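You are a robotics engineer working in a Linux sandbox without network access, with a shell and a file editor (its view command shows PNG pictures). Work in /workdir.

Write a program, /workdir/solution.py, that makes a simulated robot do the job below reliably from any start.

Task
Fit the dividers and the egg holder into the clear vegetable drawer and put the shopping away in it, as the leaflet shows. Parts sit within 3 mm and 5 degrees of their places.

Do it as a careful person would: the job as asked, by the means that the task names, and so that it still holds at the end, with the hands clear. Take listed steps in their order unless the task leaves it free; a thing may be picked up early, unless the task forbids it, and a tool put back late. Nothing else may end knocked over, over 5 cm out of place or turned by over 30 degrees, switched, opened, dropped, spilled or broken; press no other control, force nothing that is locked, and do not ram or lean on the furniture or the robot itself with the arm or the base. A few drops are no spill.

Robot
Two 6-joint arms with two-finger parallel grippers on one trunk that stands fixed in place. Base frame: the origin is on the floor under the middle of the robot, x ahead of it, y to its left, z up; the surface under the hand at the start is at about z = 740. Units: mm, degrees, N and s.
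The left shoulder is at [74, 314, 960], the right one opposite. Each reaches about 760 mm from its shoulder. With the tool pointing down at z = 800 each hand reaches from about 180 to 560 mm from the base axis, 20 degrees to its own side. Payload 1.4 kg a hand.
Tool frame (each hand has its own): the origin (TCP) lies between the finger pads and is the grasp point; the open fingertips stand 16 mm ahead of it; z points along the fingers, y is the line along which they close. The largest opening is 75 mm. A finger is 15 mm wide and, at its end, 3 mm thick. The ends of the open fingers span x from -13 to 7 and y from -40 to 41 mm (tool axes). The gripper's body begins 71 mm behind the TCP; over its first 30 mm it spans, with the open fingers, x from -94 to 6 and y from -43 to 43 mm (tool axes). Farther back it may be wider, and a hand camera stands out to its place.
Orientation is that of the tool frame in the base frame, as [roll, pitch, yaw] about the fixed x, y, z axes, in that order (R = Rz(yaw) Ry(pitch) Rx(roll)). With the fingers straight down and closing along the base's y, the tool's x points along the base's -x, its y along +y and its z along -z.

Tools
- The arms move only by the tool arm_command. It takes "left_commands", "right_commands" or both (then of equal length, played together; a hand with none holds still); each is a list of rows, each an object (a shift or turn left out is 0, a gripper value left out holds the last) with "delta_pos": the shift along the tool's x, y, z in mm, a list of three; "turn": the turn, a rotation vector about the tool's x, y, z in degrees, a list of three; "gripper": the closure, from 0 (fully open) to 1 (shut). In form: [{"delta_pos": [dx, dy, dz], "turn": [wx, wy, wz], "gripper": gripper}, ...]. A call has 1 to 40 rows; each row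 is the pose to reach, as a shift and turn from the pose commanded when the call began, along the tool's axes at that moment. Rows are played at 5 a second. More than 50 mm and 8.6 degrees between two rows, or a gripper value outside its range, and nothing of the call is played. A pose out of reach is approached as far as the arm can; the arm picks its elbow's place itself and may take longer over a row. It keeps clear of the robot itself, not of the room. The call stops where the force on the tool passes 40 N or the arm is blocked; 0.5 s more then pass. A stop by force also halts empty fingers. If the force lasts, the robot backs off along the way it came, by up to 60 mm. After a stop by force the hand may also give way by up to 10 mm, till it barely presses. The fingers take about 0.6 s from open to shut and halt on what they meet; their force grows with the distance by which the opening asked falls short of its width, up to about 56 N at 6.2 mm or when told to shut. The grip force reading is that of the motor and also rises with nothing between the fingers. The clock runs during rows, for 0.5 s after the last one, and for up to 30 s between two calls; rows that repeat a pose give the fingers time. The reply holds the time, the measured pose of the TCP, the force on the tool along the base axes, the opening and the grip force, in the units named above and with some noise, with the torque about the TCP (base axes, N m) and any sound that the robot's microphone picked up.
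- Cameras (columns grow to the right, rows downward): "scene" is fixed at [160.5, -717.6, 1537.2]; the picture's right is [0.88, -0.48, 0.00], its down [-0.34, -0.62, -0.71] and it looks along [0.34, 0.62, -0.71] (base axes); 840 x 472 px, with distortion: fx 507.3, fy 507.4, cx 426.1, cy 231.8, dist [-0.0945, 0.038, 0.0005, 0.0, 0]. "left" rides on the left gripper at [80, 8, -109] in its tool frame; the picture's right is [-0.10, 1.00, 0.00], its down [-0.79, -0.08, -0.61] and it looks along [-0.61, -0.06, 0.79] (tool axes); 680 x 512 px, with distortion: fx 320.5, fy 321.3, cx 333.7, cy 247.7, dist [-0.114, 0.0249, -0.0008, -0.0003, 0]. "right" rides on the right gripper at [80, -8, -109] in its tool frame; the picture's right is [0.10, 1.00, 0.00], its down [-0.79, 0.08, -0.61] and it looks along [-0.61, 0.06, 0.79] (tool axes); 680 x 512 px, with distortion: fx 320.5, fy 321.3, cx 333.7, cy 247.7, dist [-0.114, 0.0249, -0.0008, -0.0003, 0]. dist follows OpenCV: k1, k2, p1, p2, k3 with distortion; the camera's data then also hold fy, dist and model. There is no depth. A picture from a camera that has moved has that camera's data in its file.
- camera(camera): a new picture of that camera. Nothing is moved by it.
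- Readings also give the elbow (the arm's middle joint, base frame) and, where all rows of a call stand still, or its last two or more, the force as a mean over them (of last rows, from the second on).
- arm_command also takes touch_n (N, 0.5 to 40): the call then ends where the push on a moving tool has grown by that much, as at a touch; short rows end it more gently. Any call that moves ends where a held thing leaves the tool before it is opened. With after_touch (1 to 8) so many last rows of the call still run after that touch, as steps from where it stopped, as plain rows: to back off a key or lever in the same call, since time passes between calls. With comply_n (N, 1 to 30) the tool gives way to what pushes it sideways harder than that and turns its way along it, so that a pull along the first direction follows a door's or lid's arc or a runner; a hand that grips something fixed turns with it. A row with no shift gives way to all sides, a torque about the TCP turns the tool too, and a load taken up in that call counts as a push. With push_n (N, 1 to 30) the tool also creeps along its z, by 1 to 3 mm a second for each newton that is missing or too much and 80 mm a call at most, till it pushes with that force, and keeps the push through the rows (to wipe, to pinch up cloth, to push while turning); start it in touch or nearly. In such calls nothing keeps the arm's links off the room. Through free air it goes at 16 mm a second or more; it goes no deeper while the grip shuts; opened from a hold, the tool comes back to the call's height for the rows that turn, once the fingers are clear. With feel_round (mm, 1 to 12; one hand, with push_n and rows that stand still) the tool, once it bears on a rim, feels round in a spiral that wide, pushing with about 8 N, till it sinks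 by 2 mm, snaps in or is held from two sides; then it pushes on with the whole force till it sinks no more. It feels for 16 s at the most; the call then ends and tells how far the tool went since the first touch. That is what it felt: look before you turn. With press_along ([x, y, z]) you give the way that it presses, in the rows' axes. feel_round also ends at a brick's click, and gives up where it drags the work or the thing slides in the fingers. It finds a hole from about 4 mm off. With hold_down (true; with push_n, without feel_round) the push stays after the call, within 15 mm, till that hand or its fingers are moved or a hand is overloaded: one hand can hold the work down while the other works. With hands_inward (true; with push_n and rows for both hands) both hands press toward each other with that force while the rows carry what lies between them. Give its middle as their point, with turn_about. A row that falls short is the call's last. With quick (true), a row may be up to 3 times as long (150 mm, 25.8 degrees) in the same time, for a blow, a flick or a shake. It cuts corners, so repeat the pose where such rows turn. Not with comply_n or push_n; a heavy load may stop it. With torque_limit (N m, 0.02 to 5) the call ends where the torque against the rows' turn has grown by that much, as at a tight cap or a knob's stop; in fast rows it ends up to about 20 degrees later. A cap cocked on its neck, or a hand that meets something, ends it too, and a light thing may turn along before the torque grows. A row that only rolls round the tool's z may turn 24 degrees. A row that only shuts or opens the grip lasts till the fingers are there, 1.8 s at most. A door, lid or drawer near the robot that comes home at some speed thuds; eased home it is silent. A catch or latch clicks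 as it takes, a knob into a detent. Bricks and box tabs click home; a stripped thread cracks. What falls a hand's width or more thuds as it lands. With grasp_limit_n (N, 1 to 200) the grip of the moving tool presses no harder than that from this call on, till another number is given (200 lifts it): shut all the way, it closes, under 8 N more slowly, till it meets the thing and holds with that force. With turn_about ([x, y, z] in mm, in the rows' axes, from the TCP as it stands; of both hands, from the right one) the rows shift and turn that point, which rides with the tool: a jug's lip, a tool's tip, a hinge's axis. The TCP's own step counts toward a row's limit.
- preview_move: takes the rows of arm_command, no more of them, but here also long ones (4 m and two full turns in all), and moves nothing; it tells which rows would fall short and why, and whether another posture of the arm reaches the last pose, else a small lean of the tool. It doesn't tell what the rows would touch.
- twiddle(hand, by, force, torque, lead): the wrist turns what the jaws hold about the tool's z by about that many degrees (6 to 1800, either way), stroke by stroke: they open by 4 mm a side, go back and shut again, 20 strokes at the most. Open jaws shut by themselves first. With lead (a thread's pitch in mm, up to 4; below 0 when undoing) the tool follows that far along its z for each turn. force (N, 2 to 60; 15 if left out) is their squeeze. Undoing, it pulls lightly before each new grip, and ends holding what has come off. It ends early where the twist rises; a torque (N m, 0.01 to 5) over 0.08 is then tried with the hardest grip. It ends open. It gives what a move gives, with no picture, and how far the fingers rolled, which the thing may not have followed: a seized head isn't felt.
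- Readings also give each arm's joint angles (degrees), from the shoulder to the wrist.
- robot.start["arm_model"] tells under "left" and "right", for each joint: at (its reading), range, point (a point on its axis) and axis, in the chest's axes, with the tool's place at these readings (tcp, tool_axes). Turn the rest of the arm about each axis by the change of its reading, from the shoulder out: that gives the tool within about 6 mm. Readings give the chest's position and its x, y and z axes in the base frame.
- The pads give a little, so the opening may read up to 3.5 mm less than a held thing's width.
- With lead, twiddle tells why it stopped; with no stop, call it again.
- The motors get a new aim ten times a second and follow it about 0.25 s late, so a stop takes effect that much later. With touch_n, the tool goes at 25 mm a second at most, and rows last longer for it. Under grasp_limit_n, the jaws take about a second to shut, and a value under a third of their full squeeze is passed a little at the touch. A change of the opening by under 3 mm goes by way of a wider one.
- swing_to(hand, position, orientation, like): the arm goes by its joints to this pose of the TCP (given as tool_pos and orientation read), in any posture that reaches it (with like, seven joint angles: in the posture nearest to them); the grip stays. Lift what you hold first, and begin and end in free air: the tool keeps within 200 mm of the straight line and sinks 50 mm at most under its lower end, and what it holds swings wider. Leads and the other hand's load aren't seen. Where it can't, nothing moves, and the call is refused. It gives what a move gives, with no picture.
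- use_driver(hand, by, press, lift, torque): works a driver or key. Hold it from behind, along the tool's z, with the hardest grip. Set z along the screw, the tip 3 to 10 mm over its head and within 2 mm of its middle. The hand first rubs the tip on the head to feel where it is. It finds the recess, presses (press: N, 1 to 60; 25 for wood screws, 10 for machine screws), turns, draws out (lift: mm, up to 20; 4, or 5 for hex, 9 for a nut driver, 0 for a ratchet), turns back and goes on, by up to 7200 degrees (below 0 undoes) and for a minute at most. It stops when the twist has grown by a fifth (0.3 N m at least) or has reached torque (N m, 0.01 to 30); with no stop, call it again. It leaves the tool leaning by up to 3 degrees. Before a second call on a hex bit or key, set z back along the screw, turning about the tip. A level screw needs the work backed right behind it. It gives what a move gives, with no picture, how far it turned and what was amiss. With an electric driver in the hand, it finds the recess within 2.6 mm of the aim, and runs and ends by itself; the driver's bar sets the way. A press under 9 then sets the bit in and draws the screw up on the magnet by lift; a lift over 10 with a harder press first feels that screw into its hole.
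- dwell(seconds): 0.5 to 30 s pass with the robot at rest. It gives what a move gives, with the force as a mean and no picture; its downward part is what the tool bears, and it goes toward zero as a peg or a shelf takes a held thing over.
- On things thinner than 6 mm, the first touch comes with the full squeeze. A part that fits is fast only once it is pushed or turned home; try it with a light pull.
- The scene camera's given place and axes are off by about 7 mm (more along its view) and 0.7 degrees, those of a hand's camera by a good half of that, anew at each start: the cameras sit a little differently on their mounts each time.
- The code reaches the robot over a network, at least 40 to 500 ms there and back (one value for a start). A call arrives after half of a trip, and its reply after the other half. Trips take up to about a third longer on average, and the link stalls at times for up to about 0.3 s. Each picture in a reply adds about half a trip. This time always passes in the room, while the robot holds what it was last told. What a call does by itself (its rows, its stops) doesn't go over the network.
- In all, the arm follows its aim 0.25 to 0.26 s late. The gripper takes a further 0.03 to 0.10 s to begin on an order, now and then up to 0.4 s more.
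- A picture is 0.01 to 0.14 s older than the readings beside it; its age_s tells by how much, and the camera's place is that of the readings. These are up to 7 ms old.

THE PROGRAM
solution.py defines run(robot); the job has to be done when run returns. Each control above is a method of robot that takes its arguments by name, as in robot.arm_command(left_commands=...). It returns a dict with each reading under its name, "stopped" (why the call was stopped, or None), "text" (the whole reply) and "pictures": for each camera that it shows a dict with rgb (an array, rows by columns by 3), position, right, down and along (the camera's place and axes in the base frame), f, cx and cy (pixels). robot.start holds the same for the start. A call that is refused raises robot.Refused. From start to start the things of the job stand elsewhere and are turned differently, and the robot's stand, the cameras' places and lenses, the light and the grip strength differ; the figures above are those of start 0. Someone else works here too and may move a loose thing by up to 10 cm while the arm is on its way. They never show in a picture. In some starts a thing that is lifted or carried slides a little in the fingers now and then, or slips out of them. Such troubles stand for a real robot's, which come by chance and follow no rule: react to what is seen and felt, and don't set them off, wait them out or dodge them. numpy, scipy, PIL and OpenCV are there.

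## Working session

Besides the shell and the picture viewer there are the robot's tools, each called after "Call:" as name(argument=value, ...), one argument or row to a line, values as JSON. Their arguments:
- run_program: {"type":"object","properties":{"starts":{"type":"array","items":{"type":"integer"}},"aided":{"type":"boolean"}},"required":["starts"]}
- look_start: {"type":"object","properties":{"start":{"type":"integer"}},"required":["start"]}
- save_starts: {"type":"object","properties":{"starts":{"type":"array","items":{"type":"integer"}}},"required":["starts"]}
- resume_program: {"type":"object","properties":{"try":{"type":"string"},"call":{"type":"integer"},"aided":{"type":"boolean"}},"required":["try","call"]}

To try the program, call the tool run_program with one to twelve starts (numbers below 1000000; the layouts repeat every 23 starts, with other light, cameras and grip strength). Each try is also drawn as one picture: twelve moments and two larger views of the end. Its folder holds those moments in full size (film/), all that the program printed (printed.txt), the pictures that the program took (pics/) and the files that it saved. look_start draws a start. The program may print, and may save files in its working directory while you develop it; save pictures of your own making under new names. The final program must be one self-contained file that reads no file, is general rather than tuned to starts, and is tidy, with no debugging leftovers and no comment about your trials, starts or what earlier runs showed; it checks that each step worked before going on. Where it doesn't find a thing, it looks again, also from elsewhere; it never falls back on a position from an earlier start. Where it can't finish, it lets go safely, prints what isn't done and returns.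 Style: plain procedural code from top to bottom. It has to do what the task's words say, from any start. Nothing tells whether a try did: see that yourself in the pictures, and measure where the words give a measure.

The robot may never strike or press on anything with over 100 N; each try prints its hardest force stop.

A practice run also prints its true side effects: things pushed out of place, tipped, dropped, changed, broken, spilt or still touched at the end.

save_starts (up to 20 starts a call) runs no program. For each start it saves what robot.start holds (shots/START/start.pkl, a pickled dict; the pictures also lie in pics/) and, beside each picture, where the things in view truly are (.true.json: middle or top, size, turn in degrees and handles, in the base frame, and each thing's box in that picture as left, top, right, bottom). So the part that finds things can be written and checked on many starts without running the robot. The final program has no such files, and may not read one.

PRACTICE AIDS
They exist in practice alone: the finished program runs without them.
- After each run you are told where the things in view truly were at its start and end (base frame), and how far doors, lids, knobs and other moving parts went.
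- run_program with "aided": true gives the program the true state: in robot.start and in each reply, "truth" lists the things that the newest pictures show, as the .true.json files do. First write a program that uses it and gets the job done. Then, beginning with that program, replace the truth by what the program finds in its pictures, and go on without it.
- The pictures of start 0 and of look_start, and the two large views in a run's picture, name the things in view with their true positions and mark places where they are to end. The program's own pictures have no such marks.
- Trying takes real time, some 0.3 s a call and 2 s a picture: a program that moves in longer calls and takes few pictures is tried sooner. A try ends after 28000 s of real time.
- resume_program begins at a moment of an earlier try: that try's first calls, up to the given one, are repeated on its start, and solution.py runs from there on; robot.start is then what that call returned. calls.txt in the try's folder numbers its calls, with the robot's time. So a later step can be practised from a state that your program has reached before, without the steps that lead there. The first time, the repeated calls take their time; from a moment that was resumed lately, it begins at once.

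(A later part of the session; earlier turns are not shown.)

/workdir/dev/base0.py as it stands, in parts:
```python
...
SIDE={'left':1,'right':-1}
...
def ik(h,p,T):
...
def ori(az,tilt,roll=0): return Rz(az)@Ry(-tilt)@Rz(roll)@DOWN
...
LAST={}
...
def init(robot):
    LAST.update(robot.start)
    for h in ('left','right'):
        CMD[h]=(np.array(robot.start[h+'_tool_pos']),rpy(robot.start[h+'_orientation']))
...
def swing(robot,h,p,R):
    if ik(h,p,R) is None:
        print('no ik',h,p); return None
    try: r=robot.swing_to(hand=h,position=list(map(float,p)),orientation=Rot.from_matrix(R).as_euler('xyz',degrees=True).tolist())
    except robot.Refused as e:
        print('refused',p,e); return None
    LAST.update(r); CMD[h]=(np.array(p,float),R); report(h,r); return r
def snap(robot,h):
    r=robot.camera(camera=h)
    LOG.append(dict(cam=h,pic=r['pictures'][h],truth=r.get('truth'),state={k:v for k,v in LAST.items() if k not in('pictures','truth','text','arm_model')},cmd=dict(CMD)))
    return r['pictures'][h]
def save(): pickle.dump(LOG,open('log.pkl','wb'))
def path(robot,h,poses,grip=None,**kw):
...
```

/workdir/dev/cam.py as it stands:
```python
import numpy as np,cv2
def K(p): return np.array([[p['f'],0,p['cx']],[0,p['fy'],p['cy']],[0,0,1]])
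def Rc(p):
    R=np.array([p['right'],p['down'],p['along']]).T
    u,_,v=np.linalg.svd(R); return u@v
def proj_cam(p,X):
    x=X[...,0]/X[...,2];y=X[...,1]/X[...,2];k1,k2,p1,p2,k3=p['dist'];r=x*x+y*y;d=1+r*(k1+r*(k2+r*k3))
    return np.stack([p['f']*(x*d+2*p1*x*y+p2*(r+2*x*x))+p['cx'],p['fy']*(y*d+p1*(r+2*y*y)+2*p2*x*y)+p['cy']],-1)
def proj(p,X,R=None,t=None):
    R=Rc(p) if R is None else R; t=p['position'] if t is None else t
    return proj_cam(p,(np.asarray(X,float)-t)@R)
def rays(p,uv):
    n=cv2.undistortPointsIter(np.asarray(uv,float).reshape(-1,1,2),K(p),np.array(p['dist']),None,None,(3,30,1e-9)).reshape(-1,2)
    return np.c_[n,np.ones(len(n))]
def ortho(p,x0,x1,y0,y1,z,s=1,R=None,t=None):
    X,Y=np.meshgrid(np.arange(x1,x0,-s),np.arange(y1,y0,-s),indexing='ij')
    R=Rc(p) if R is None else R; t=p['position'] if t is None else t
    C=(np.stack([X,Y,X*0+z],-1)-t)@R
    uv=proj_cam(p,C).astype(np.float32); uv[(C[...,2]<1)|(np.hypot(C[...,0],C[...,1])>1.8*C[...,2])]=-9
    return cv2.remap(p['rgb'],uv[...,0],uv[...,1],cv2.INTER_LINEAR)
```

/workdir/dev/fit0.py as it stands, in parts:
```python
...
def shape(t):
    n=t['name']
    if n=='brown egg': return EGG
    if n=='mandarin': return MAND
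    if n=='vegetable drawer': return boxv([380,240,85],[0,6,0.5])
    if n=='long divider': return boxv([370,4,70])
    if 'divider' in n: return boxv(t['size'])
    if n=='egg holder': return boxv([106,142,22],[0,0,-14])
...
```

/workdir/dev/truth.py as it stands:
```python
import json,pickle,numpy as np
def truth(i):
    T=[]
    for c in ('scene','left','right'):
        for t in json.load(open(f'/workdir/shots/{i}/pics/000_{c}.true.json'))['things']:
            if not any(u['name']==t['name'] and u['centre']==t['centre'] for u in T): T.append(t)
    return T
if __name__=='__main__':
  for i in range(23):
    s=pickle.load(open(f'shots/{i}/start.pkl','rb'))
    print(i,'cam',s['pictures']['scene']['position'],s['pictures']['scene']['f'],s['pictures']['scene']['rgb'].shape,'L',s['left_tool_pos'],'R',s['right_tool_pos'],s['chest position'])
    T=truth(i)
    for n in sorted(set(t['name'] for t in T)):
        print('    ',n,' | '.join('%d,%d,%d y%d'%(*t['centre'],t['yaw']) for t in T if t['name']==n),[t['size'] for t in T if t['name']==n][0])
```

View /workdir/view/a.png

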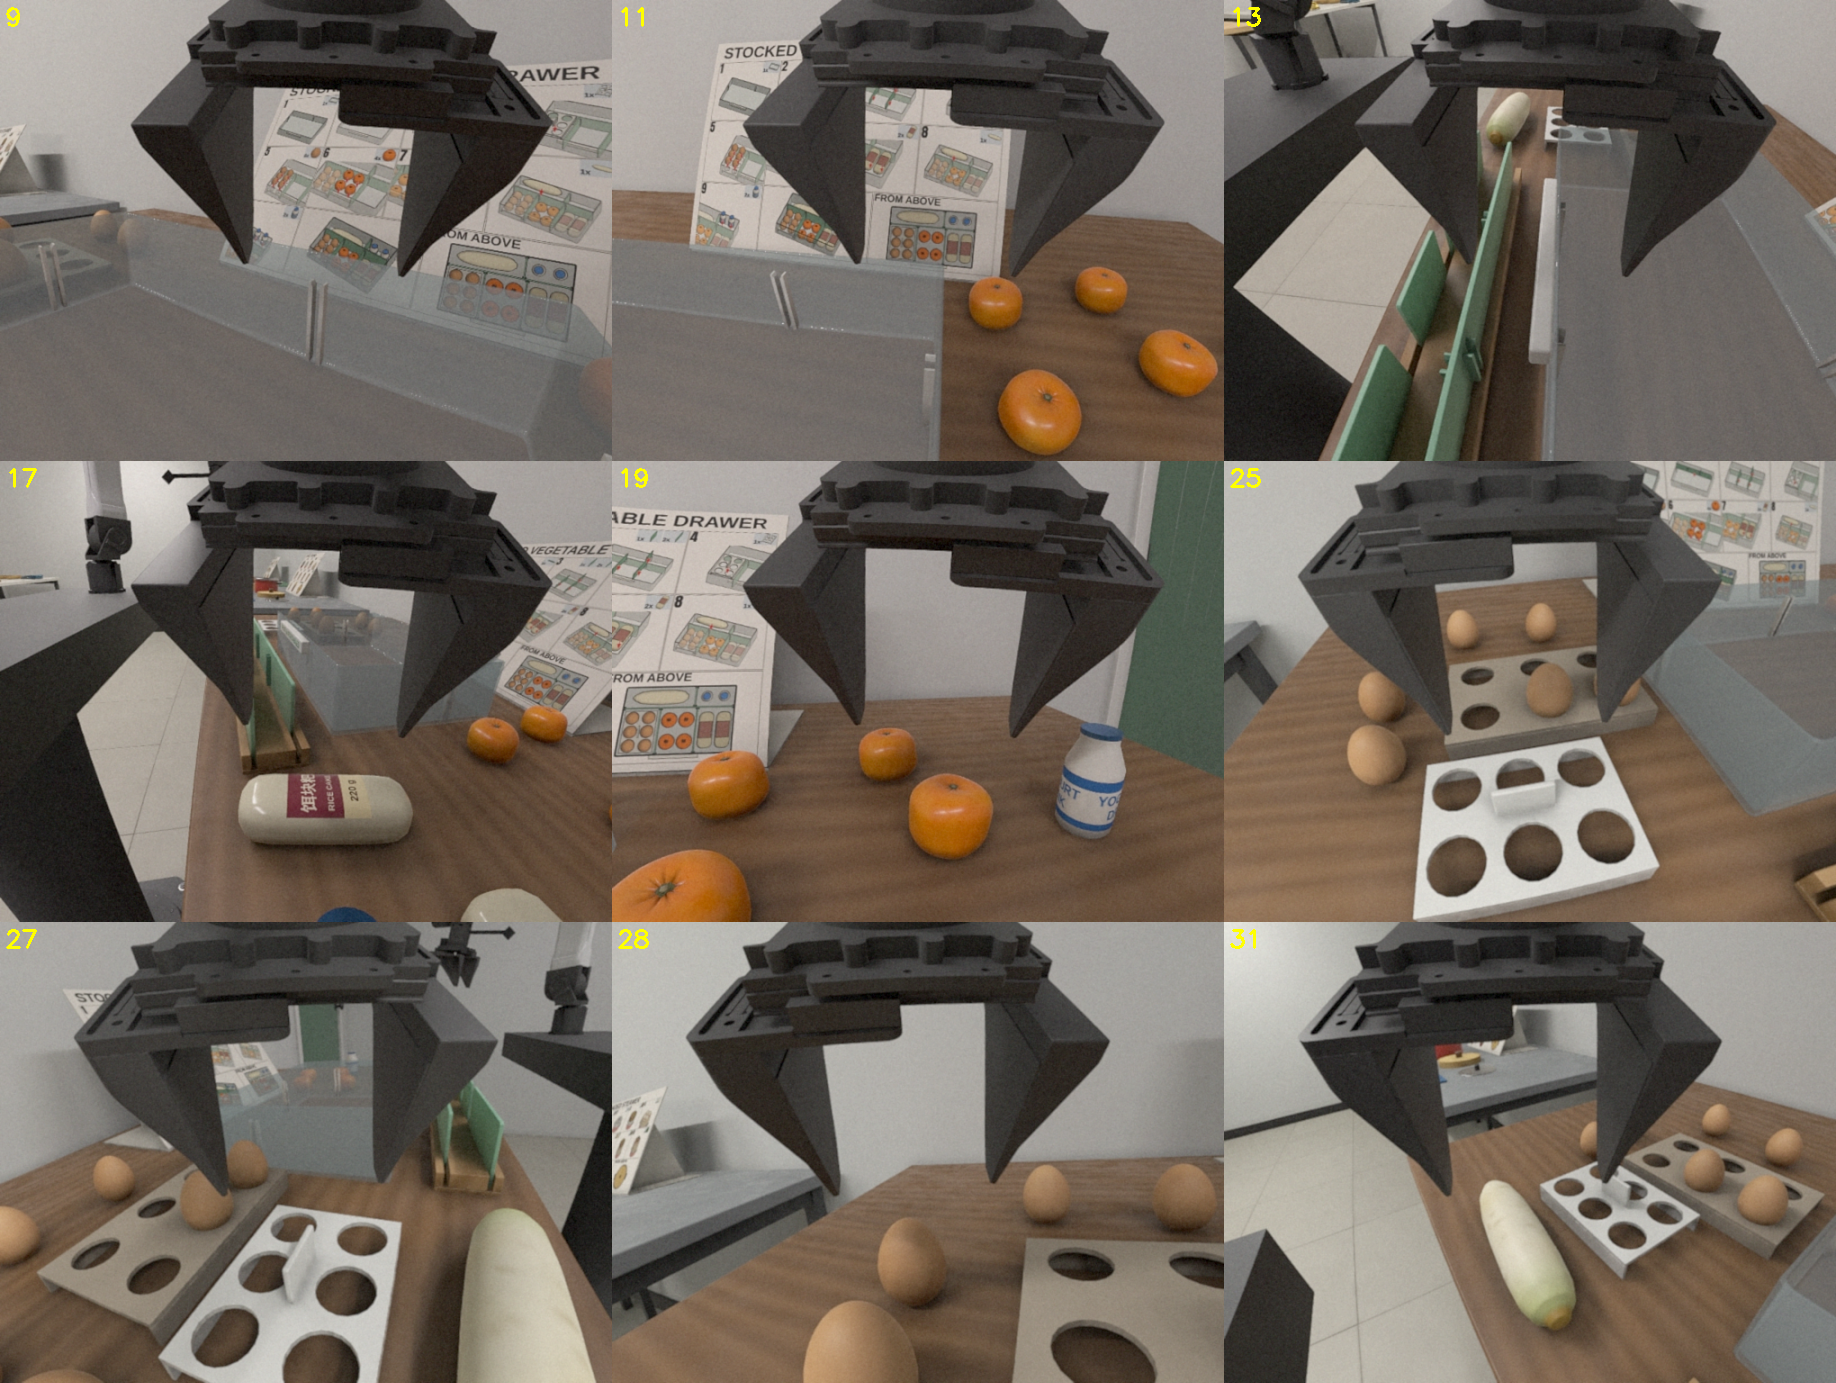

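```bash
cd /workdir; python3 - <<'E'
import pickle,cv2,numpy as np
L=pickle.load(open('runs/005_start0/log.pkl','rb'))
ims=[cv2.resize(np.ascontiguousarray(L[i]['pic']['rgb'][::-1,::-1,::-1][200:]),None,fx=1.4,fy=1.4,interpolation=cv2.INTER_CUBIC) for i in (1,2,3,5)]
cv2.imwrite('view/b.png',np.vstack([np.hstack(ims[:2]),np.hstack(ims[2:])]))
E
```

```text
(no output)
```

View /workdir/view/b.png

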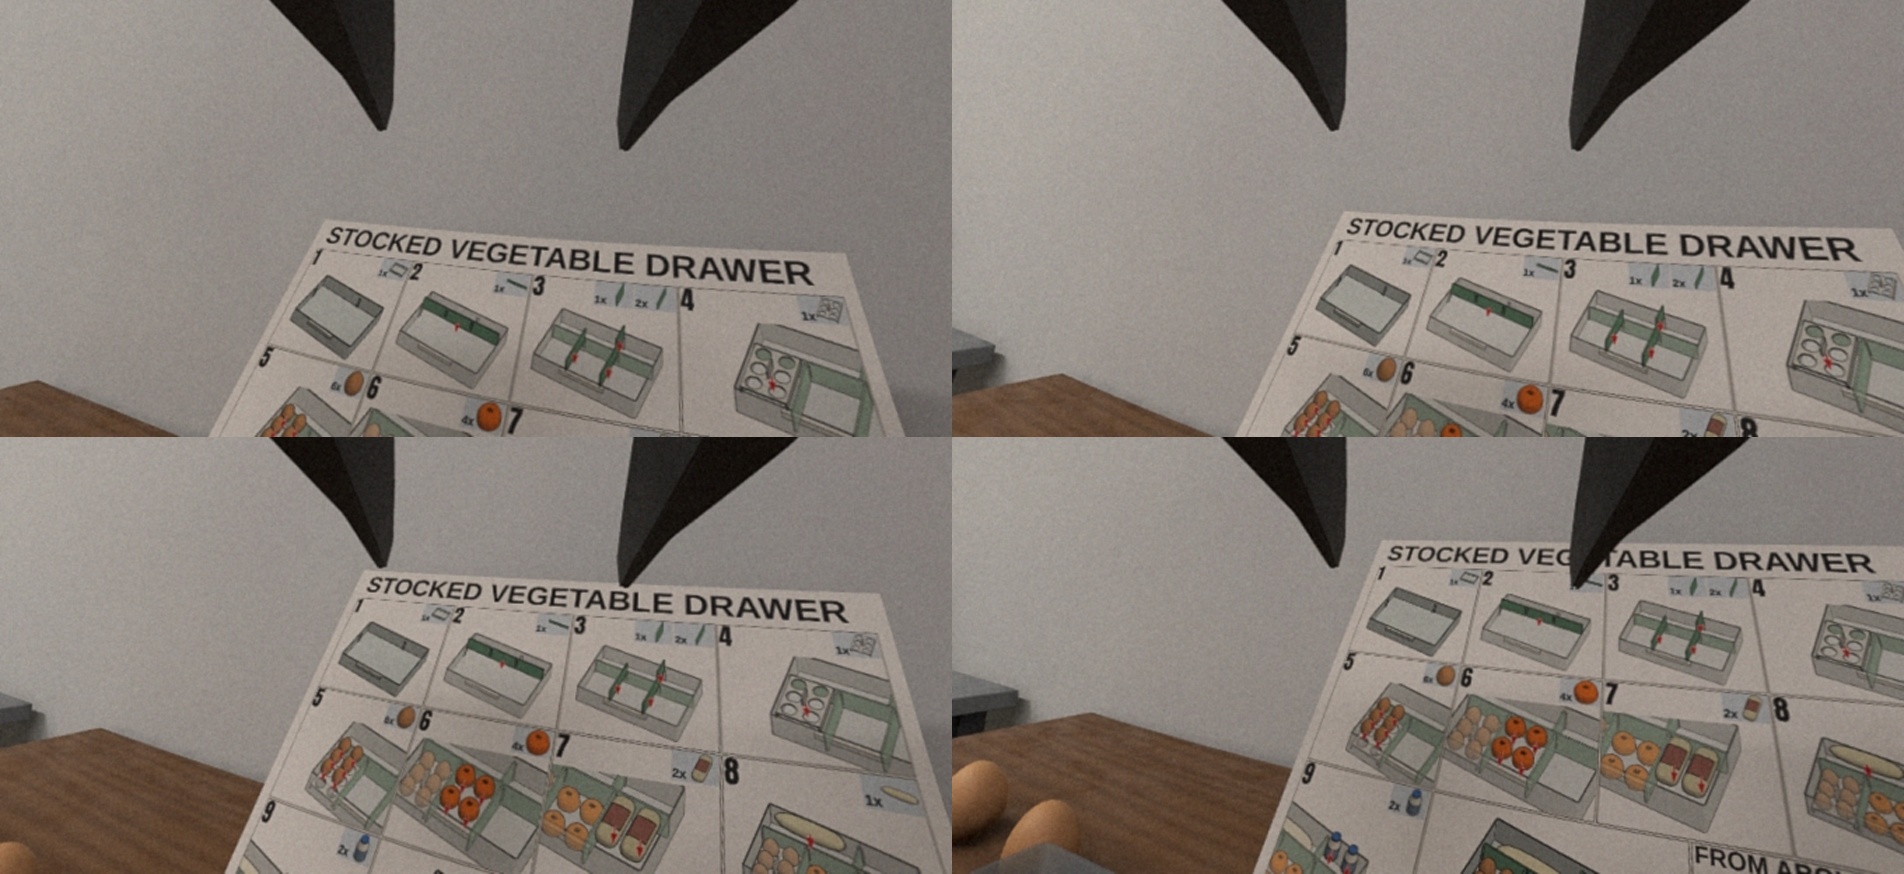

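```bash
cd /workdir; python3 - <<'E'
import pickle,cv2,numpy as np,sys
sys.path.insert(0,'dev')
from cam import *
L=pickle.load(open('runs/007_start0/log.pkl','rb'))
out=[]
for i,(x0,y0,x1,y1) in ((9,(440,240,660,400)),(19,(0,220,200,350))):
    p=L[i]['pic']; im=cv2.undistort(p['rgb'],K(p),np.array(p['dist']))[::-1,::-1,::-1]
    im=cv2.resize(np.ascontiguousarray(im[y0:y1,x0:x1]),(900,int(900*(y1-y0)/(x1-x0))),interpolation=cv2.INTER_CUBIC)
    out.append(cv2.copyMakeBorder(im,0,700-im.shape[0],0,0,0))
cv2.imwrite('view/b.png',np.hstack(out))
E
```

```text
(no output)
```

View /workdir/view/b.png

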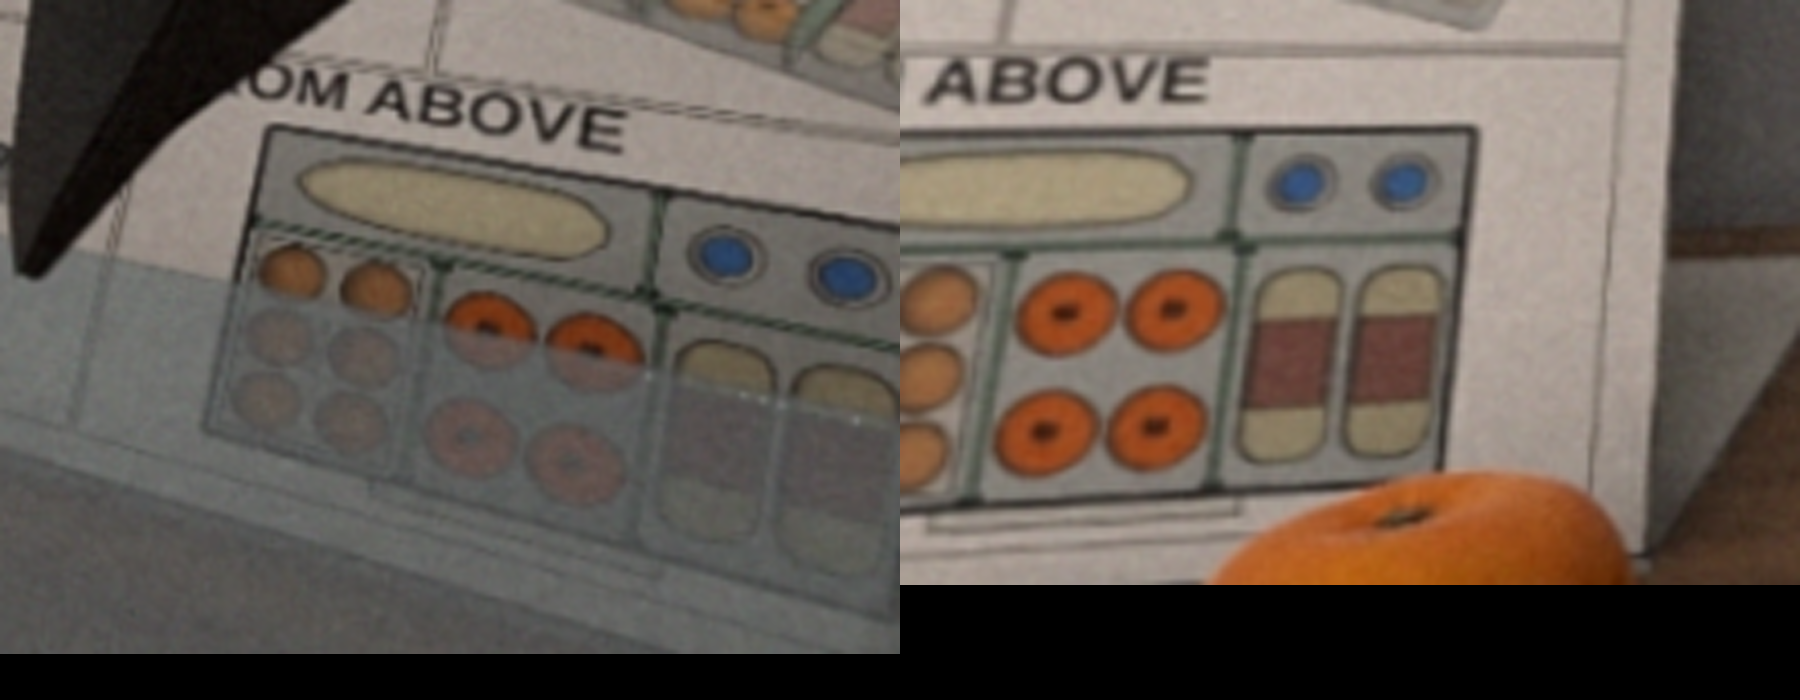

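```bash
cd /workdir
python3 - <<'E'
import sys; sys.path.insert(0,'dev')
from base0 import *
from truth import truth
import collections
D=collections.defaultdict(list)
for i in range(23):
    for t in truth(i): D[t['name']].append(t['centre'])
for k,v in D.items(): print(k,len(v),np.min(v,0),np.max(v,0))
S=[((340,60,1000),-25,10),((480,90,1020),-25,24),((470,120,980),-75,22),((540,360,1000),0,25),((360,400,980),10,6),((480,470,1000),50,18)]
for p,az,t in S:
    R=ori(az,t); q=ik('left',p,R); c=np.array(p)+R@[80,8,-109]
    g=[c+d*(740-c[2])/d[2] for d in (R@[0,0,1],R@[-.58,0,1])]
    print(q,c,g)
for p,az,t in [((280,480,1000),30,10),((150,560,1020),70,15),((60,600,1020),90,15),((260,330,1020),0,15),((200,420,1020),40,15)]:
    print(ik('left',p,ori(az,t)))
E
```

```text
vegetable drawer 23 [ 465. -177.  782.] [552.  68. 782.]
long divider 23 [ 281. -179.  780.] [361.  67. 780.]
cross divider 46 [ 238. -315.  780.] [325. 201. 780.]
short divider 23 [ 239. -180.  780.] [319.  66. 780.]
egg holder 23 [357. 163. 765.] [450. 529. 765.]
brown egg 138 [338. -31. 768.] [717. 550. 779.]
mandarin 92 [ 258. -676.  760.] [ 793. -177.  760.]
[40.  22.6 71.9 75.8 92.6 14.8] [ 254.8  108.5 1093.5] [array([311.3,  82.2, 740. ]), array([524.7, -17.3, 740. ])]
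[26.7 35.6 48.9 71.4 90.7  1.5] [ 377.   146.9 1087. ] [array([517. ,  81.6, 740. ]), array([811.7, -55.8, 740. ])]
[ 21.5  34.4  59.1  73.   72.5 -51.4] [ 448.   233.2 1051.1] [array([480.5, 111.8, 740. ]), array([ 551.4, -153. ,  740. ])]
[-7.6 37.  51.6 66.5 86.8 -6.9] [ 421.4  368.  1065. ] [array([573., 368., 740.]), array([887.5, 368. , 740. ])]
[-17.8  13.7  88.4  71.9  89.2  -7.7] [ 269.   392.1 1080. ] [array([304.2, 398.3, 740. ]), array([513.4, 435.2, 740. ])]
[-21.5  38.4  47.9  77.8  98.5  27.4] [ 403.3  391.1 1078.9] [array([474.1, 475.4, 740. ]), array([646.3, 680.6, 740. ])]
[-38.8   3.1  95.9  71.1  88.5  -8.7]
[-70.9  -3.   97.6  70.3  89.8  -0.9]
[-90.    2.4  92.3  70.3  90.    0. ]
[ -8.6 -18.5 110.1  73.6  87.8  -8.3]
[-40.6 -22.4 112.5  74.9  89.8  -0.6]
```

```bash
cd /workdir; python3 - <<'E'
import pickle,cv2,numpy as np
ims=[]
for i in range(23):
    s=pickle.load(open(f'shots/{i}/start.pkl','rb')); p=s['pictures']['scene']
    im=cv2.resize(p['rgb'][:,:,::-1],(420,236),interpolation=cv2.INTER_AREA); cv2.putText(im,str(i)+' '+str(np.round(p['position']).astype(int)),(3,15),0,.45,(0,255,255),1); ims.append(im)
ims.append(ims[0]*0)
cv2.imwrite('view/b.png',np.vstack([np.hstack(ims[k:k+4]) for k in range(0,24,4)]))
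E
```

```text
(no output)
```

View /workdir/view/b.png

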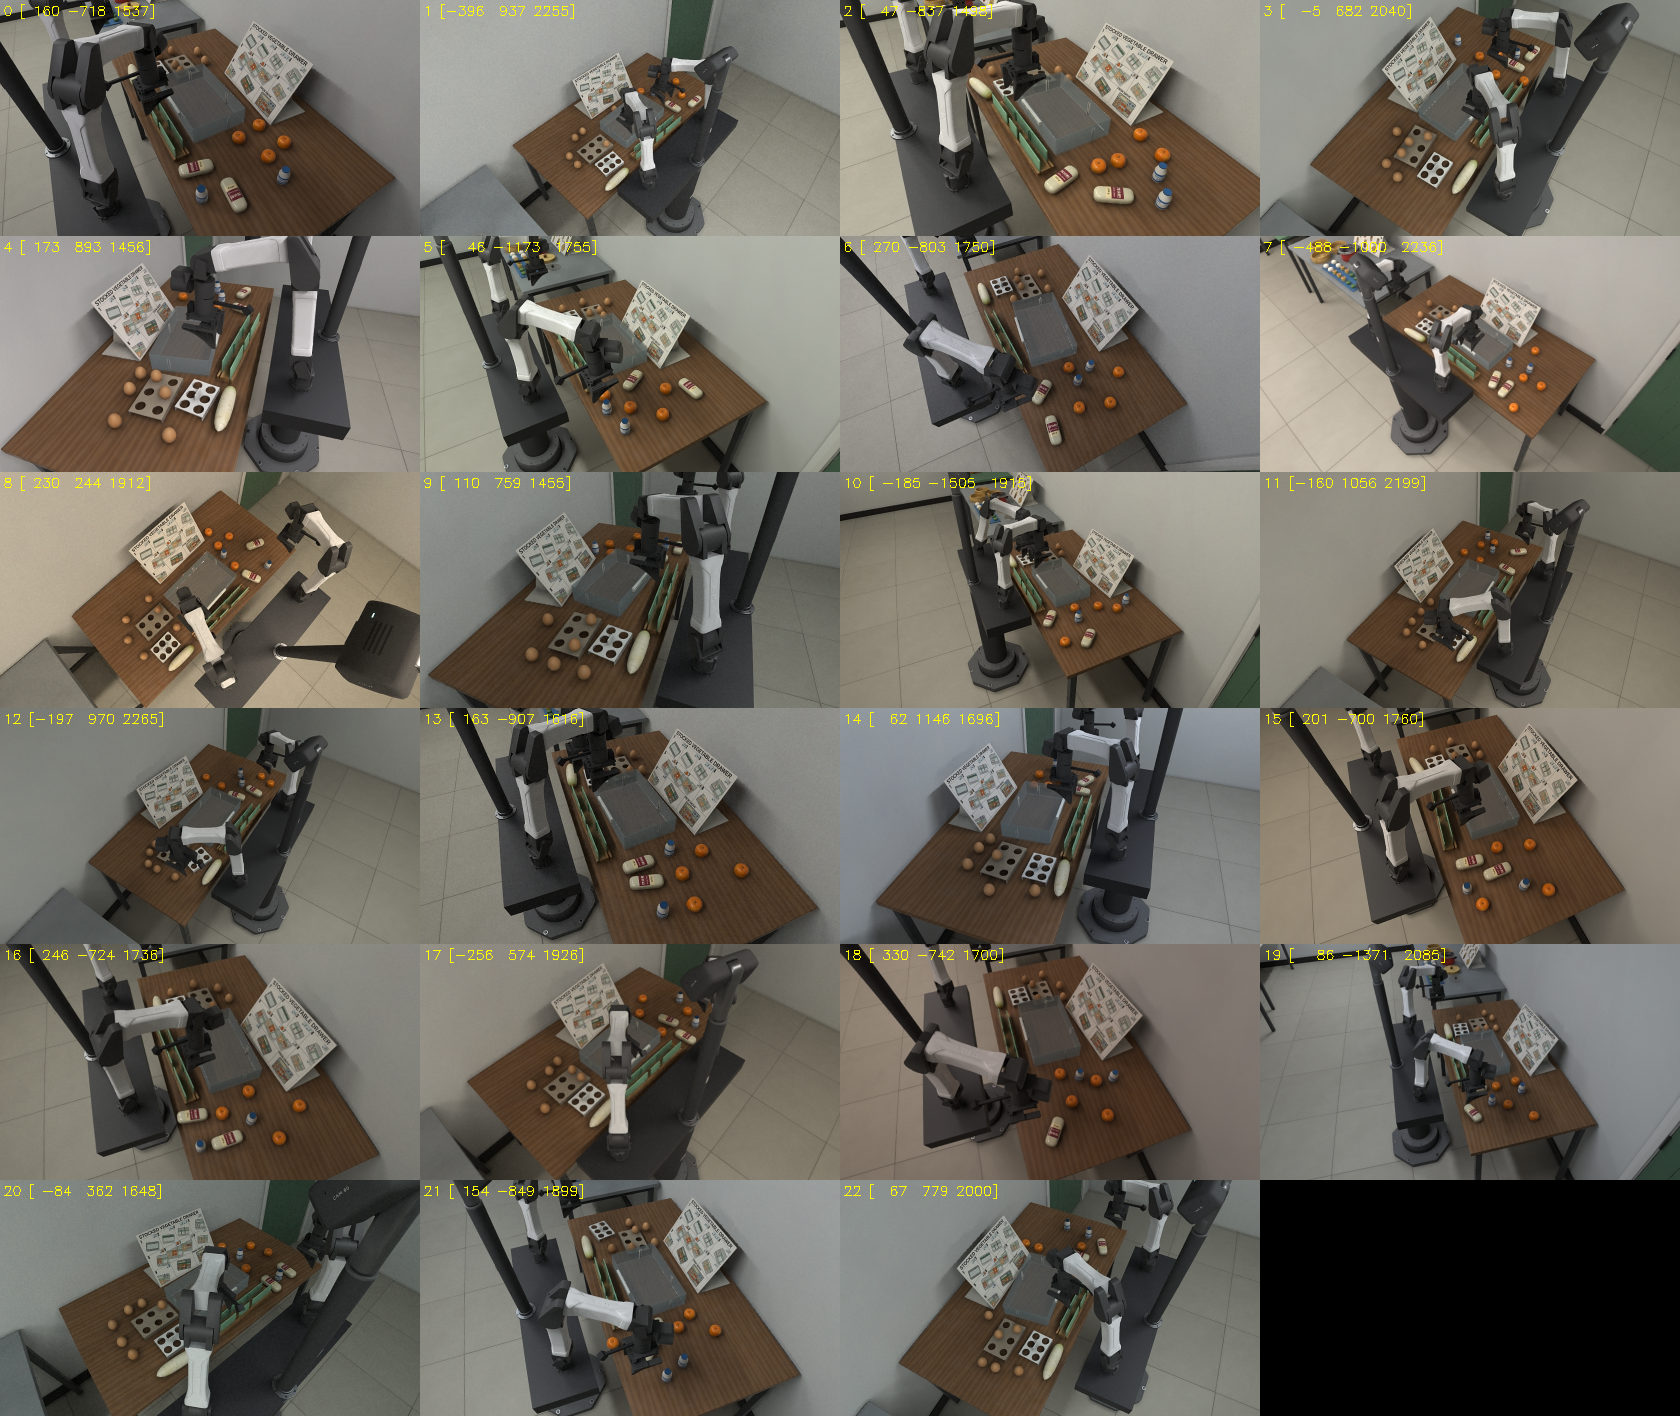

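```bash
cd /workdir; cat > dev/survey.py <<'E'
S=[((340,60,1000),-25,10),((480,90,1020),-25,24),((470,120,980),-75,22),((540,360,1000),0,25),((480,470,1000),50,18),((360,400,980),10,6)]
def quiet(*a): pass
report=quiet
def run(robot):
    init(robot)
    for h,s in SIDE.items(): swing(robot,h,[150,560*s,1020],ori(70*s,15))
    snap(robot,'scene')
    for h,s in SIDE.items():
        for p,az,t in S+([((330,560,980),60,12)] if s<0 else []):
            swing(robot,h,[p[0],p[1]*s,p[2]],ori(az*s,t))
            LAST.update(robot.dwell(seconds=.5))
            snap(robot,h)
        swing(robot,h,[150,560*s,1020],ori(70*s,15))
    save()
E
cat dev/base0.py dev/survey.py > solution.py
```

```text
(no output)
```

Call:
run_program(
  starts=[1,2,6,8,10,13,17,20],
  aided=true,
)

```text
start 1: the program ran to its end; ended at 40 s after 44 calls; force stops 0; side effects: none; picture: runs/011_start1/film.png
truly, at the start (base frame, mm): vegetable drawer middle [473.0, -38.0, 782.0], turned -90.0 degrees; long divider middle [289.0, -39.0, 780.0], turned -93.0 degrees; cross divider middle [253.0, 98.0, 780.0], turned -93.0 degrees; cross divider middle [240.0, -172.0, 780.0], turned -93.0 degrees; short divider middle [247.0, -37.0, 780.0], turned -93.0 degrees; egg holder middle [357.0, 304.0, 765.0], turned 174.0 degrees; brown egg middle [466.0, 222.0, 779.0], turned -92.0 degrees; brown egg middle [656.0, 318.0, 768.0], turned 91.0 degrees; brown egg middle [488.0, 442.0, 768.0], turned -142.0 degrees; brown egg middle [645.0, -31.0, 768.0], turned -1.0 degrees; brown egg middle [660.0, 250.0, 768.0], turned 121.0 degrees; brown egg middle [572.0, 436.0, 768.0], turned -32.0 degrees; mandarin middle [635.0, -541.0, 760.0], turned -63.0 degrees; mandarin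 middle [504.0, -565.0, 760.0], turned -158.0 degrees; mandarin middle [632.0, -298.0, 760.0], turned 65.0 degrees; mandarin middle [382.0, -472.0, 760.0], turned -167.0 degrees
truly, at the end (base frame, mm): vegetable drawer middle [473.0, -38.0, 782.0], turned -90.0 degrees; long divider middle [289.0, -39.0, 780.0], turned -93.0 degrees; cross divider middle [253.0, 98.0, 780.0], turned -93.0 degrees; cross divider middle [240.0, -172.0, 780.0], turned -93.0 degrees; short divider middle [247.0, -37.0, 780.0], turned -93.0 degrees; egg holder middle [357.0, 304.0, 765.0], turned 174.0 degrees; brown egg middle [466.0, 222.0, 779.0], turned -92.0 degrees; brown egg middle [656.0, 318.0, 768.0], turned 91.0 degrees; brown egg middle [488.0, 442.0, 768.0], turned -142.0 degrees; brown egg middle [645.0, -31.0, 768.0], turned -1.0 degrees; brown egg middle [660.0, 250.0, 768.0], turned 121.0 degrees; brown egg middle [572.0, 436.0, 768.0], turned -32.0 degrees; mandarin middle [635.0, -541.0, 760.0], turned -63.0 degrees; mandarin middle [504.0, -565.0, 760.0], turned -158.0 degrees; mandarin middle [632.0, -298.0, 760.0], turned 65.0 degrees; mandarin middle [382.0, -472.0, 760.0], turned -167.0 degrees

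start 2: the program ran to its end; ended at 38 s after 44 calls; force stops 0; side effects: none; picture: runs/011_start2/film.png
truly, at the start (base frame, mm): vegetable drawer middle [522.0, -77.0, 782.0], turned -92.0 degrees; long divider middle [355.0, -100.0, 780.0], turned -90.0 degrees; cross divider middle [313.0, 35.0, 780.0], turned -90.0 degrees; cross divider middle [313.0, -235.0, 780.0], turned -90.0 degrees; short divider middle [313.0, -100.0, 780.0], turned -90.0 degrees; egg holder middle [425.0, 209.0, 765.0], turned -1.0 degrees; brown egg middle [552.0, 174.0, 779.0], turned -90.0 degrees; brown egg middle [400.0, 363.0, 768.0], turned 54.0 degrees; brown egg middle [585.0, 399.0, 768.0], turned -164.0 degrees; brown egg middle [695.0, 201.0, 768.0], turned 64.0 degrees; brown egg middle [694.0, 109.0, 768.0], turned 80.0 degrees; brown egg middle [508.0, 380.0, 768.0], turned 82.0 degrees; mandarin middle [738.0, -346.0, 760.0], turned -151.0 degrees; mandarin middle [733.0, -466.0, 760.0], turned 142.0 degrees; mandarin middle [500.0, -388.0, 760.0], turned 89.0 degrees; mandarin middle [575.0, -404.0, 760.0], turned -94.0 degrees
truly, at the end (base frame, mm): vegetable drawer middle [522.0, -77.0, 782.0], turned -92.0 degrees; long divider middle [355.0, -100.0, 780.0], turned -90.0 degrees; cross divider middle [313.0, 35.0, 780.0], turned -90.0 degrees; egg holder middle [425.0, 209.0, 765.0], turned -1.0 degrees; brown egg middle [552.0, 174.0, 779.0], turned -90.0 degrees; brown egg middle [400.0, 363.0, 768.0], turned 54.0 degrees; brown egg middle [585.0, 399.0, 768.0], turned -164.0 degrees; brown egg middle [695.0, 201.0, 768.0], turned 64.0 degrees; brown egg middle [694.0, 109.0, 768.0], turned 80.0 degrees; brown egg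 middle [508.0, 380.0, 768.0], turned 82.0 degrees; mandarin middle [738.0, -346.0, 760.0], turned -151.0 degrees; mandarin middle [733.0, -466.0, 760.0], turned 142.0 degrees; mandarin middle [500.0, -388.0, 760.0], turned 89.0 degrees; mandarin middle [575.0, -404.0, 760.0], turned -94.0 degrees; small rice cake pack middle [361.0, -372.0, 758.0], turned -80.0 degrees; yoghurt drink bottle middle [652.0, -524.0, 776.0], turned 65.0 degrees

start 6: the program ran to its end; ended at 43 s after 44 calls; force stops 0; side effects: none; picture: runs/011_start6/film.png
truly, at the start (base frame, mm): vegetable drawer middle [533.0, -149.0, 782.0], turned -97.0 degrees; long divider middle [343.0, -134.0, 780.0], turned -87.0 degrees; cross divider middle [294.0, -1.0, 780.0], turned -87.0 degrees; cross divider middle [308.0, -271.0, 780.0], turned -87.0 degrees; short divider middle [301.0, -136.0, 780.0], turned -87.0 degrees; egg holder middle [447.0, 271.0, 765.0], turned 179.0 degrees; brown egg middle [693.0, 111.0, 768.0], turned -49.0 degrees; brown egg middle [552.0, 190.0, 779.0], turned -90.0 degrees; brown egg middle [552.0, 256.0, 779.0], turned -90.0 degrees; brown egg middle [714.0, 254.0, 768.0], turned 41.0 degrees; brown egg middle [474.0, 122.0, 768.0], turned 109.0 degrees; brown egg middle [584.0, 337.0, 768.0], turned -93.0 degrees; mandarin middle [556.0, -413.0, 760.0], turned 156.0 degrees; mandarin middle [764.0, -542.0, 760.0], turned -168.0 degrees; mandarin middle [505.0, -610.0, 760.0], turned -74.0 degrees; mandarin middle [642.0, -653.0, 760.0], turned -161.0 degrees
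truly, at the end (base frame, mm): vegetable drawer middle [533.0, -149.0, 782.0], turned -97.0 degrees; long divider middle [343.0, -134.0, 780.0], turned -87.0 degrees; cross divider middle [294.0, -1.0, 780.0], turned -87.0 degrees; cross divider middle [308.0, -271.0, 780.0], turned -87.0 degrees; short divider middle [301.0, -136.0, 780.0], turned -87.0 degrees; egg holder middle [447.0, 271.0, 765.0], turned 179.0 degrees; brown egg middle [693.0, 111.0, 768.0], turned -49.0 degrees; brown egg middle [552.0, 190.0, 779.0], turned -90.0 degrees; brown egg middle [552.0, 256.0, 779.0], turned -90.0 degrees; brown egg middle [714.0, 254.0, 768.0], turned 41.0 degrees; brown egg middle [474.0, 122.0, 768.0], turned 109.0 degrees; brown egg middle [584.0, 337.0, 768.0], turned -93.0 degrees; mandarin middle [556.0, -413.0, 760.0], turned 156.0 degrees; mandarin middle [764.0, -542.0, 760.0], turned -168.0 degrees; mandarin middle [505.0, -610.0, 760.0], turned -74.0 degrees; mandarin middle [642.0, -653.0, 760.0], turned -161.0 degrees

start 8: the program ran to its end; ended at 54 s after 44 calls; force stops 0; side effects: none; picture: runs/011_start8/film.png
truly, at the start (base frame, mm): vegetable drawer middle [519.0, 29.0, 782.0], turned -87.0 degrees; long divider middle [355.0, 50.0, 780.0], turned -90.0 degrees; cross divider middle [313.0, 185.0, 780.0], turned -90.0 degrees; cross divider middle [313.0, -85.0, 780.0], turned -90.0 degrees; short divider middle [313.0, 50.0, 780.0], turned -90.0 degrees; egg holder middle [420.0, 421.0, 765.0], turned 2.0 degrees; brown egg middle [603.0, 550.0, 768.0], turned 79.0 degrees; brown egg middle [456.0, 299.0, 768.0], turned -56.0 degrees; brown egg middle [703.0, 303.0, 768.0], turned -78.0 degrees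; brown egg middle [607.0, 304.0, 779.0], turned -91.0 degrees; brown egg middle [703.0, 483.0, 768.0], turned 98.0 degrees; brown egg middle [470.0, 541.0, 768.0], turned -170.0 degrees; mandarin middle [773.0, -286.0, 760.0], turned -100.0 degrees; mandarin middle [654.0, -256.0, 760.0], turned 142.0 degrees; mandarin middle [650.0, -360.0, 760.0], turned -61.0 degrees; mandarin middle [477.0, -225.0, 760.0], turned 69.0 degrees
truly, at the end (base frame, mm): vegetable drawer middle [519.0, 29.0, 782.0], turned -87.0 degrees; long divider middle [355.0, 50.0, 780.0], turned -90.0 degrees; cross divider middle [313.0, 185.0, 780.0], turned -90.0 degrees; cross divider middle [313.0, -85.0, 780.0], turned -90.0 degrees; short divider middle [313.0, 50.0, 780.0], turned -90.0 degrees; egg holder middle [420.0, 421.0, 765.0], turned 2.0 degrees; brown egg middle [603.0, 550.0, 768.0], turned 79.0 degrees; brown egg middle [456.0, 299.0, 768.0], turned -56.0 degrees; brown egg middle [703.0, 303.0, 768.0], turned -78.0 degrees; brown egg middle [607.0, 304.0, 779.0], turned -91.0 degrees; brown egg middle [703.0, 483.0, 768.0], turned 98.0 degrees; brown egg middle [470.0, 541.0, 768.0], turned -170.0 degrees; mandarin middle [773.0, -286.0, 760.0], turned -100.0 degrees; mandarin middle [654.0, -256.0, 760.0], turned 142.0 degrees; mandarin middle [650.0, -360.0, 760.0], turned -61.0 degrees; mandarin middle [477.0, -225.0, 760.0], turned 69.0 degrees

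start 10: the program ran to its end; ended at 51 s after 44 calls; force stops 0; side effects: none; picture: runs/011_start10/film.png
truly, at the start (base frame, mm): vegetable drawer middle [470.0, -119.0, 782.0], turned -88.0 degrees; long divider middle [281.0, -100.0, 780.0], turned -90.0 degrees; cross divider middle [240.0, 35.0, 780.0], turned -90.0 degrees; cross divider middle [238.0, -235.0, 780.0], turned -90.0 degrees; short divider middle [239.0, -100.0, 780.0], turned -90.0 degrees; egg holder middle [382.0, 258.0, 765.0], turned -177.0 degrees; brown egg middle [502.0, 174.0, 779.0], turned -90.0 degrees; brown egg middle [502.0, 240.0, 779.0], turned -90.0 degrees; brown egg middle [432.0, 137.0, 768.0], turned -76.0 degrees; brown egg middle [667.0, 308.0, 768.0], turned 120.0 degrees; brown egg middle [434.0, 385.0, 768.0], turned -99.0 degrees; brown egg middle [646.0, 205.0, 768.0], turned 175.0 degrees; mandarin middle [685.0, -480.0, 760.0], turned -35.0 degrees; mandarin middle [592.0, -417.0, 760.0], turned -81.0 degrees; mandarin middle [456.0, -373.0, 760.0], turned 83.0 degrees; mandarin middle [286.0, -589.0, 760.0], turned 137.0 degrees
truly, at the end (base frame, mm): vegetable drawer middle [470.0, -119.0, 782.0], turned -88.0 degrees; long divider middle [281.0, -100.0, 780.0], turned -90.0 degrees; cross divider middle [240.0, 35.0, 780.0], turned -90.0 degrees; cross divider middle [238.0, -235.0, 780.0], turned -90.0 degrees; short divider middle [239.0, -100.0, 780.0], turned -90.0 degrees; egg holder middle [382.0, 258.0, 765.0], turned -177.0 degrees; brown egg middle [502.0, 174.0, 779.0], turned -90.0 degrees; brown egg middle [502.0, 240.0, 779.0], turned -90.0 degrees; brown egg middle [432.0, 137.0, 768.0], turned -76.0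 degrees; brown egg middle [667.0, 308.0, 768.0], turned 120.0 degrees; brown egg middle [434.0, 385.0, 768.0], turned -99.0 degrees; brown egg middle [646.0, 205.0, 768.0], turned 175.0 degrees; mandarin middle [685.0, -480.0, 760.0], turned -35.0 degrees; mandarin middle [592.0, -417.0, 760.0], turned -81.0 degrees; mandarin middle [456.0, -373.0, 760.0], turned 83.0 degrees; mandarin middle [286.0, -589.0, 760.0], turned 137.0 degrees

start 13: the program ran to its end; ended at 40 s after 44 calls; force stops 0; side effects: none; picture: runs/011_start13/film.png
truly, at the start (base frame, mm): vegetable drawer middle [472.0, -81.0, 782.0], turned -86.0 degrees; long divider middle [297.0, -88.0, 780.0], turned -89.0 degrees; cross divider middle [253.0, 46.0, 780.0], turned -89.0 degrees; cross divider middle [257.0, -224.0, 780.0], turned -89.0 degrees; short divider middle [255.0, -89.0, 780.0], turned -89.0 degrees; egg holder middle [392.0, 222.0, 765.0], turned -4.0 degrees; brown egg middle [502.0, 174.0, 779.0], turned -90.0 degrees; brown egg middle [584.0, 389.0, 768.0], turned -101.0 degrees; brown egg middle [421.0, 387.0, 768.0], turned 131.0 degrees; brown egg middle [568.0, 174.0, 779.0], turned -90.0 degrees; brown egg middle [633.0, 169.0, 768.0], turned -89.0 degrees; brown egg middle [646.0, 322.0, 768.0], turned 149.0 degrees; mandarin middle [654.0, -406.0, 760.0], turned -163.0 degrees; mandarin middle [531.0, -473.0, 760.0], turned -54.0 degrees; mandarin middle [748.0, -546.0, 760.0], turned -138.0 degrees; mandarin middle [511.0, -599.0, 760.0], turned 121.0 degrees
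truly, at the end (base frame, mm): vegetable drawer middle [472.0, -81.0, 782.0], turned -86.0 degrees; long divider middle [297.0, -88.0, 780.0], turned -89.0 degrees; cross divider middle [253.0, 46.0, 780.0], turned -89.0 degrees; cross divider middle [257.0, -224.0, 780.0], turned -89.0 degrees; short divider middle [255.0, -89.0, 780.0], turned -89.0 degrees; egg holder middle [392.0, 222.0, 765.0], turned -4.0 degrees; brown egg middle [502.0, 174.0, 779.0], turned -90.0 degrees; brown egg middle [584.0, 389.0, 768.0], turned -101.0 degrees; brown egg middle [421.0, 387.0, 768.0], turned 131.0 degrees; brown egg middle [568.0, 174.0, 779.0], turned -90.0 degrees; brown egg middle [633.0, 169.0, 768.0], turned -89.0 degrees; brown egg middle [646.0, 322.0, 768.0], turned 149.0 degrees; mandarin middle [654.0, -406.0, 760.0], turned -163.0 degrees; mandarin middle [531.0, -473.0, 760.0], turned -54.0 degrees; mandarin middle [748.0, -546.0, 760.0], turned -138.0 degrees; mandarin middle [511.0, -599.0, 760.0], turned 121.0 degrees

start 17: the program ran to its end; ended at 44 s after 44 calls; force stops 0; side effects: none; picture: runs/011_start17/film.png
truly, at the start (base frame, mm): vegetable drawer middle [465.0, -144.0, 782.0], turned -88.0 degrees; long divider middle [289.0, -151.0, 780.0], turned -91.0 degrees; cross divider middle [248.0, -15.0, 780.0], turned -91.0 degrees; cross divider middle [245.0, -285.0, 780.0], turned -91.0 degrees; short divider middle [247.0, -150.0, 780.0], turned -91.0 degrees; egg holder middle [386.0, 185.0, 765.0], turned 2.0 degrees; brown egg middle [487.0, 125.0, 779.0], turned -90.0 degrees; brown egg middle [661.0, 136.0, 768.0], turned 3.0 degrees; brown egg middle [486.0, 352.0, 768.0], turned 11.0 degrees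; brown egg middle [553.0, 125.0, 779.0], turned -90.0 degrees; brown egg middle [640.0, 317.0, 768.0], turned -169.0 degrees; brown egg middle [643.0, 203.0, 768.0], turned 87.0 degrees; mandarin middle [393.0, -394.0, 760.0], turned 179.0 degrees; mandarin middle [664.0, -544.0, 760.0], turned 15.0 degrees; mandarin middle [587.0, -426.0, 760.0], turned -1.0 degrees; mandarin middle [387.0, -636.0, 760.0], turned 161.0 degrees
truly, at the end (base frame, mm): vegetable drawer middle [465.0, -144.0, 782.0], turned -88.0 degrees; long divider middle [289.0, -151.0, 780.0], turned -91.0 degrees; cross divider middle [248.0, -15.0, 780.0], turned -91.0 degrees; cross divider middle [245.0, -285.0, 780.0], turned -91.0 degrees; short divider middle [247.0, -150.0, 780.0], turned -91.0 degrees; egg holder middle [386.0, 185.0, 765.0], turned 2.0 degrees; brown egg middle [487.0, 125.0, 779.0], turned -90.0 degrees; brown egg middle [661.0, 136.0, 768.0], turned 3.0 degrees; brown egg middle [486.0, 352.0, 768.0], turned 11.0 degrees; brown egg middle [553.0, 125.0, 779.0], turned -90.0 degrees; brown egg middle [640.0, 317.0, 768.0], turned -169.0 degrees; brown egg middle [643.0, 203.0, 768.0], turned 87.0 degrees; mandarin middle [393.0, -394.0, 760.0], turned 179.0 degrees; mandarin middle [664.0, -544.0, 760.0], turned 15.0 degrees; mandarin middle [587.0, -426.0, 760.0], turned -1.0 degrees; mandarin middle [387.0, -636.0, 760.0], turned 161.0 degrees

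start 20: the program ran to its end; ended at 45 s after 44 calls; force stops 0; side effects: none; picture: runs/011_start20/film.png
truly, at the start (base frame, mm): vegetable drawer middle [540.0, -145.0, 782.0], turned -87.0 degrees; long divider middle [359.0, -179.0, 780.0], turned -88.0 degrees; cross divider middle [312.0, -46.0, 780.0], turned -88.0 degrees; cross divider middle [322.0, -315.0, 780.0], turned -88.0 degrees; short divider middle [317.0, -180.0, 780.0], turned -88.0 degrees; egg holder middle [418.0, 163.0, 765.0], turned 0.0 degrees; brown egg middle [693.0, 169.0, 768.0], turned 73.0 degrees; brown egg middle [668.0, 342.0, 768.0], turned 158.0 degrees; brown egg middle [467.0, 340.0, 768.0], turned -176.0 degrees; brown egg middle [608.0, 101.0, 779.0], turned -89.0 degrees; brown egg middle [699.0, 242.0, 768.0], turned -65.0 degrees; brown egg middle [555.0, 349.0, 768.0], turned -161.0 degrees; mandarin middle [549.0, -641.0, 760.0], turned -15.0 degrees; mandarin middle [666.0, -607.0, 760.0], turned 110.0 degrees; mandarin middle [534.0, -424.0, 760.0], turned 101.0 degrees; mandarin middle [779.0, -456.0, 760.0], turned -103.0 degrees
truly, at the end (base frame, mm): vegetable drawer middle [540.0, -145.0, 782.0], turned -87.0 degrees; long divider middle [359.0, -179.0, 780.0], turned -88.0 degrees; cross divider middle [312.0, -46.0, 780.0], turned -88.0 degrees; cross divider middle [322.0, -315.0, 780.0], turned -88.0 degrees; short divider middle [317.0, -180.0, 780.0], turned -88.0 degrees; egg holder middle [418.0, 163.0, 765.0], turned 0.0 degrees; brown egg middle [693.0, 169.0, 768.0], turned 73.0 degrees; brown egg middle [668.0, 342.0, 768.0], turned 158.0 degrees; brown egg middle [467.0, 340.0, 768.0], turned -176.0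 degrees; brown egg middle [608.0, 101.0, 779.0], turned -89.0 degrees; brown egg middle [699.0, 242.0, 768.0], turned -65.0 degrees; brown egg middle [555.0, 349.0, 768.0], turned -161.0 degrees; mandarin middle [549.0, -641.0, 760.0], turned -15.0 degrees; mandarin middle [666.0, -607.0, 760.0], turned 110.0 degrees; mandarin middle [534.0, -424.0, 760.0], turned 101.0 degrees; mandarin middle [779.0, -456.0, 760.0], turned -103.0 degrees
```

```bash
ls /workdir/runs
```

```text
002_start1
004_start0
005_start0
006_start0
006_start3
006_start7
007_start0
008_start3
009_start3
010_start3
011_start1
011_start10
011_start13
011_start17
011_start2
011_start20
011_start6
011_start8
```

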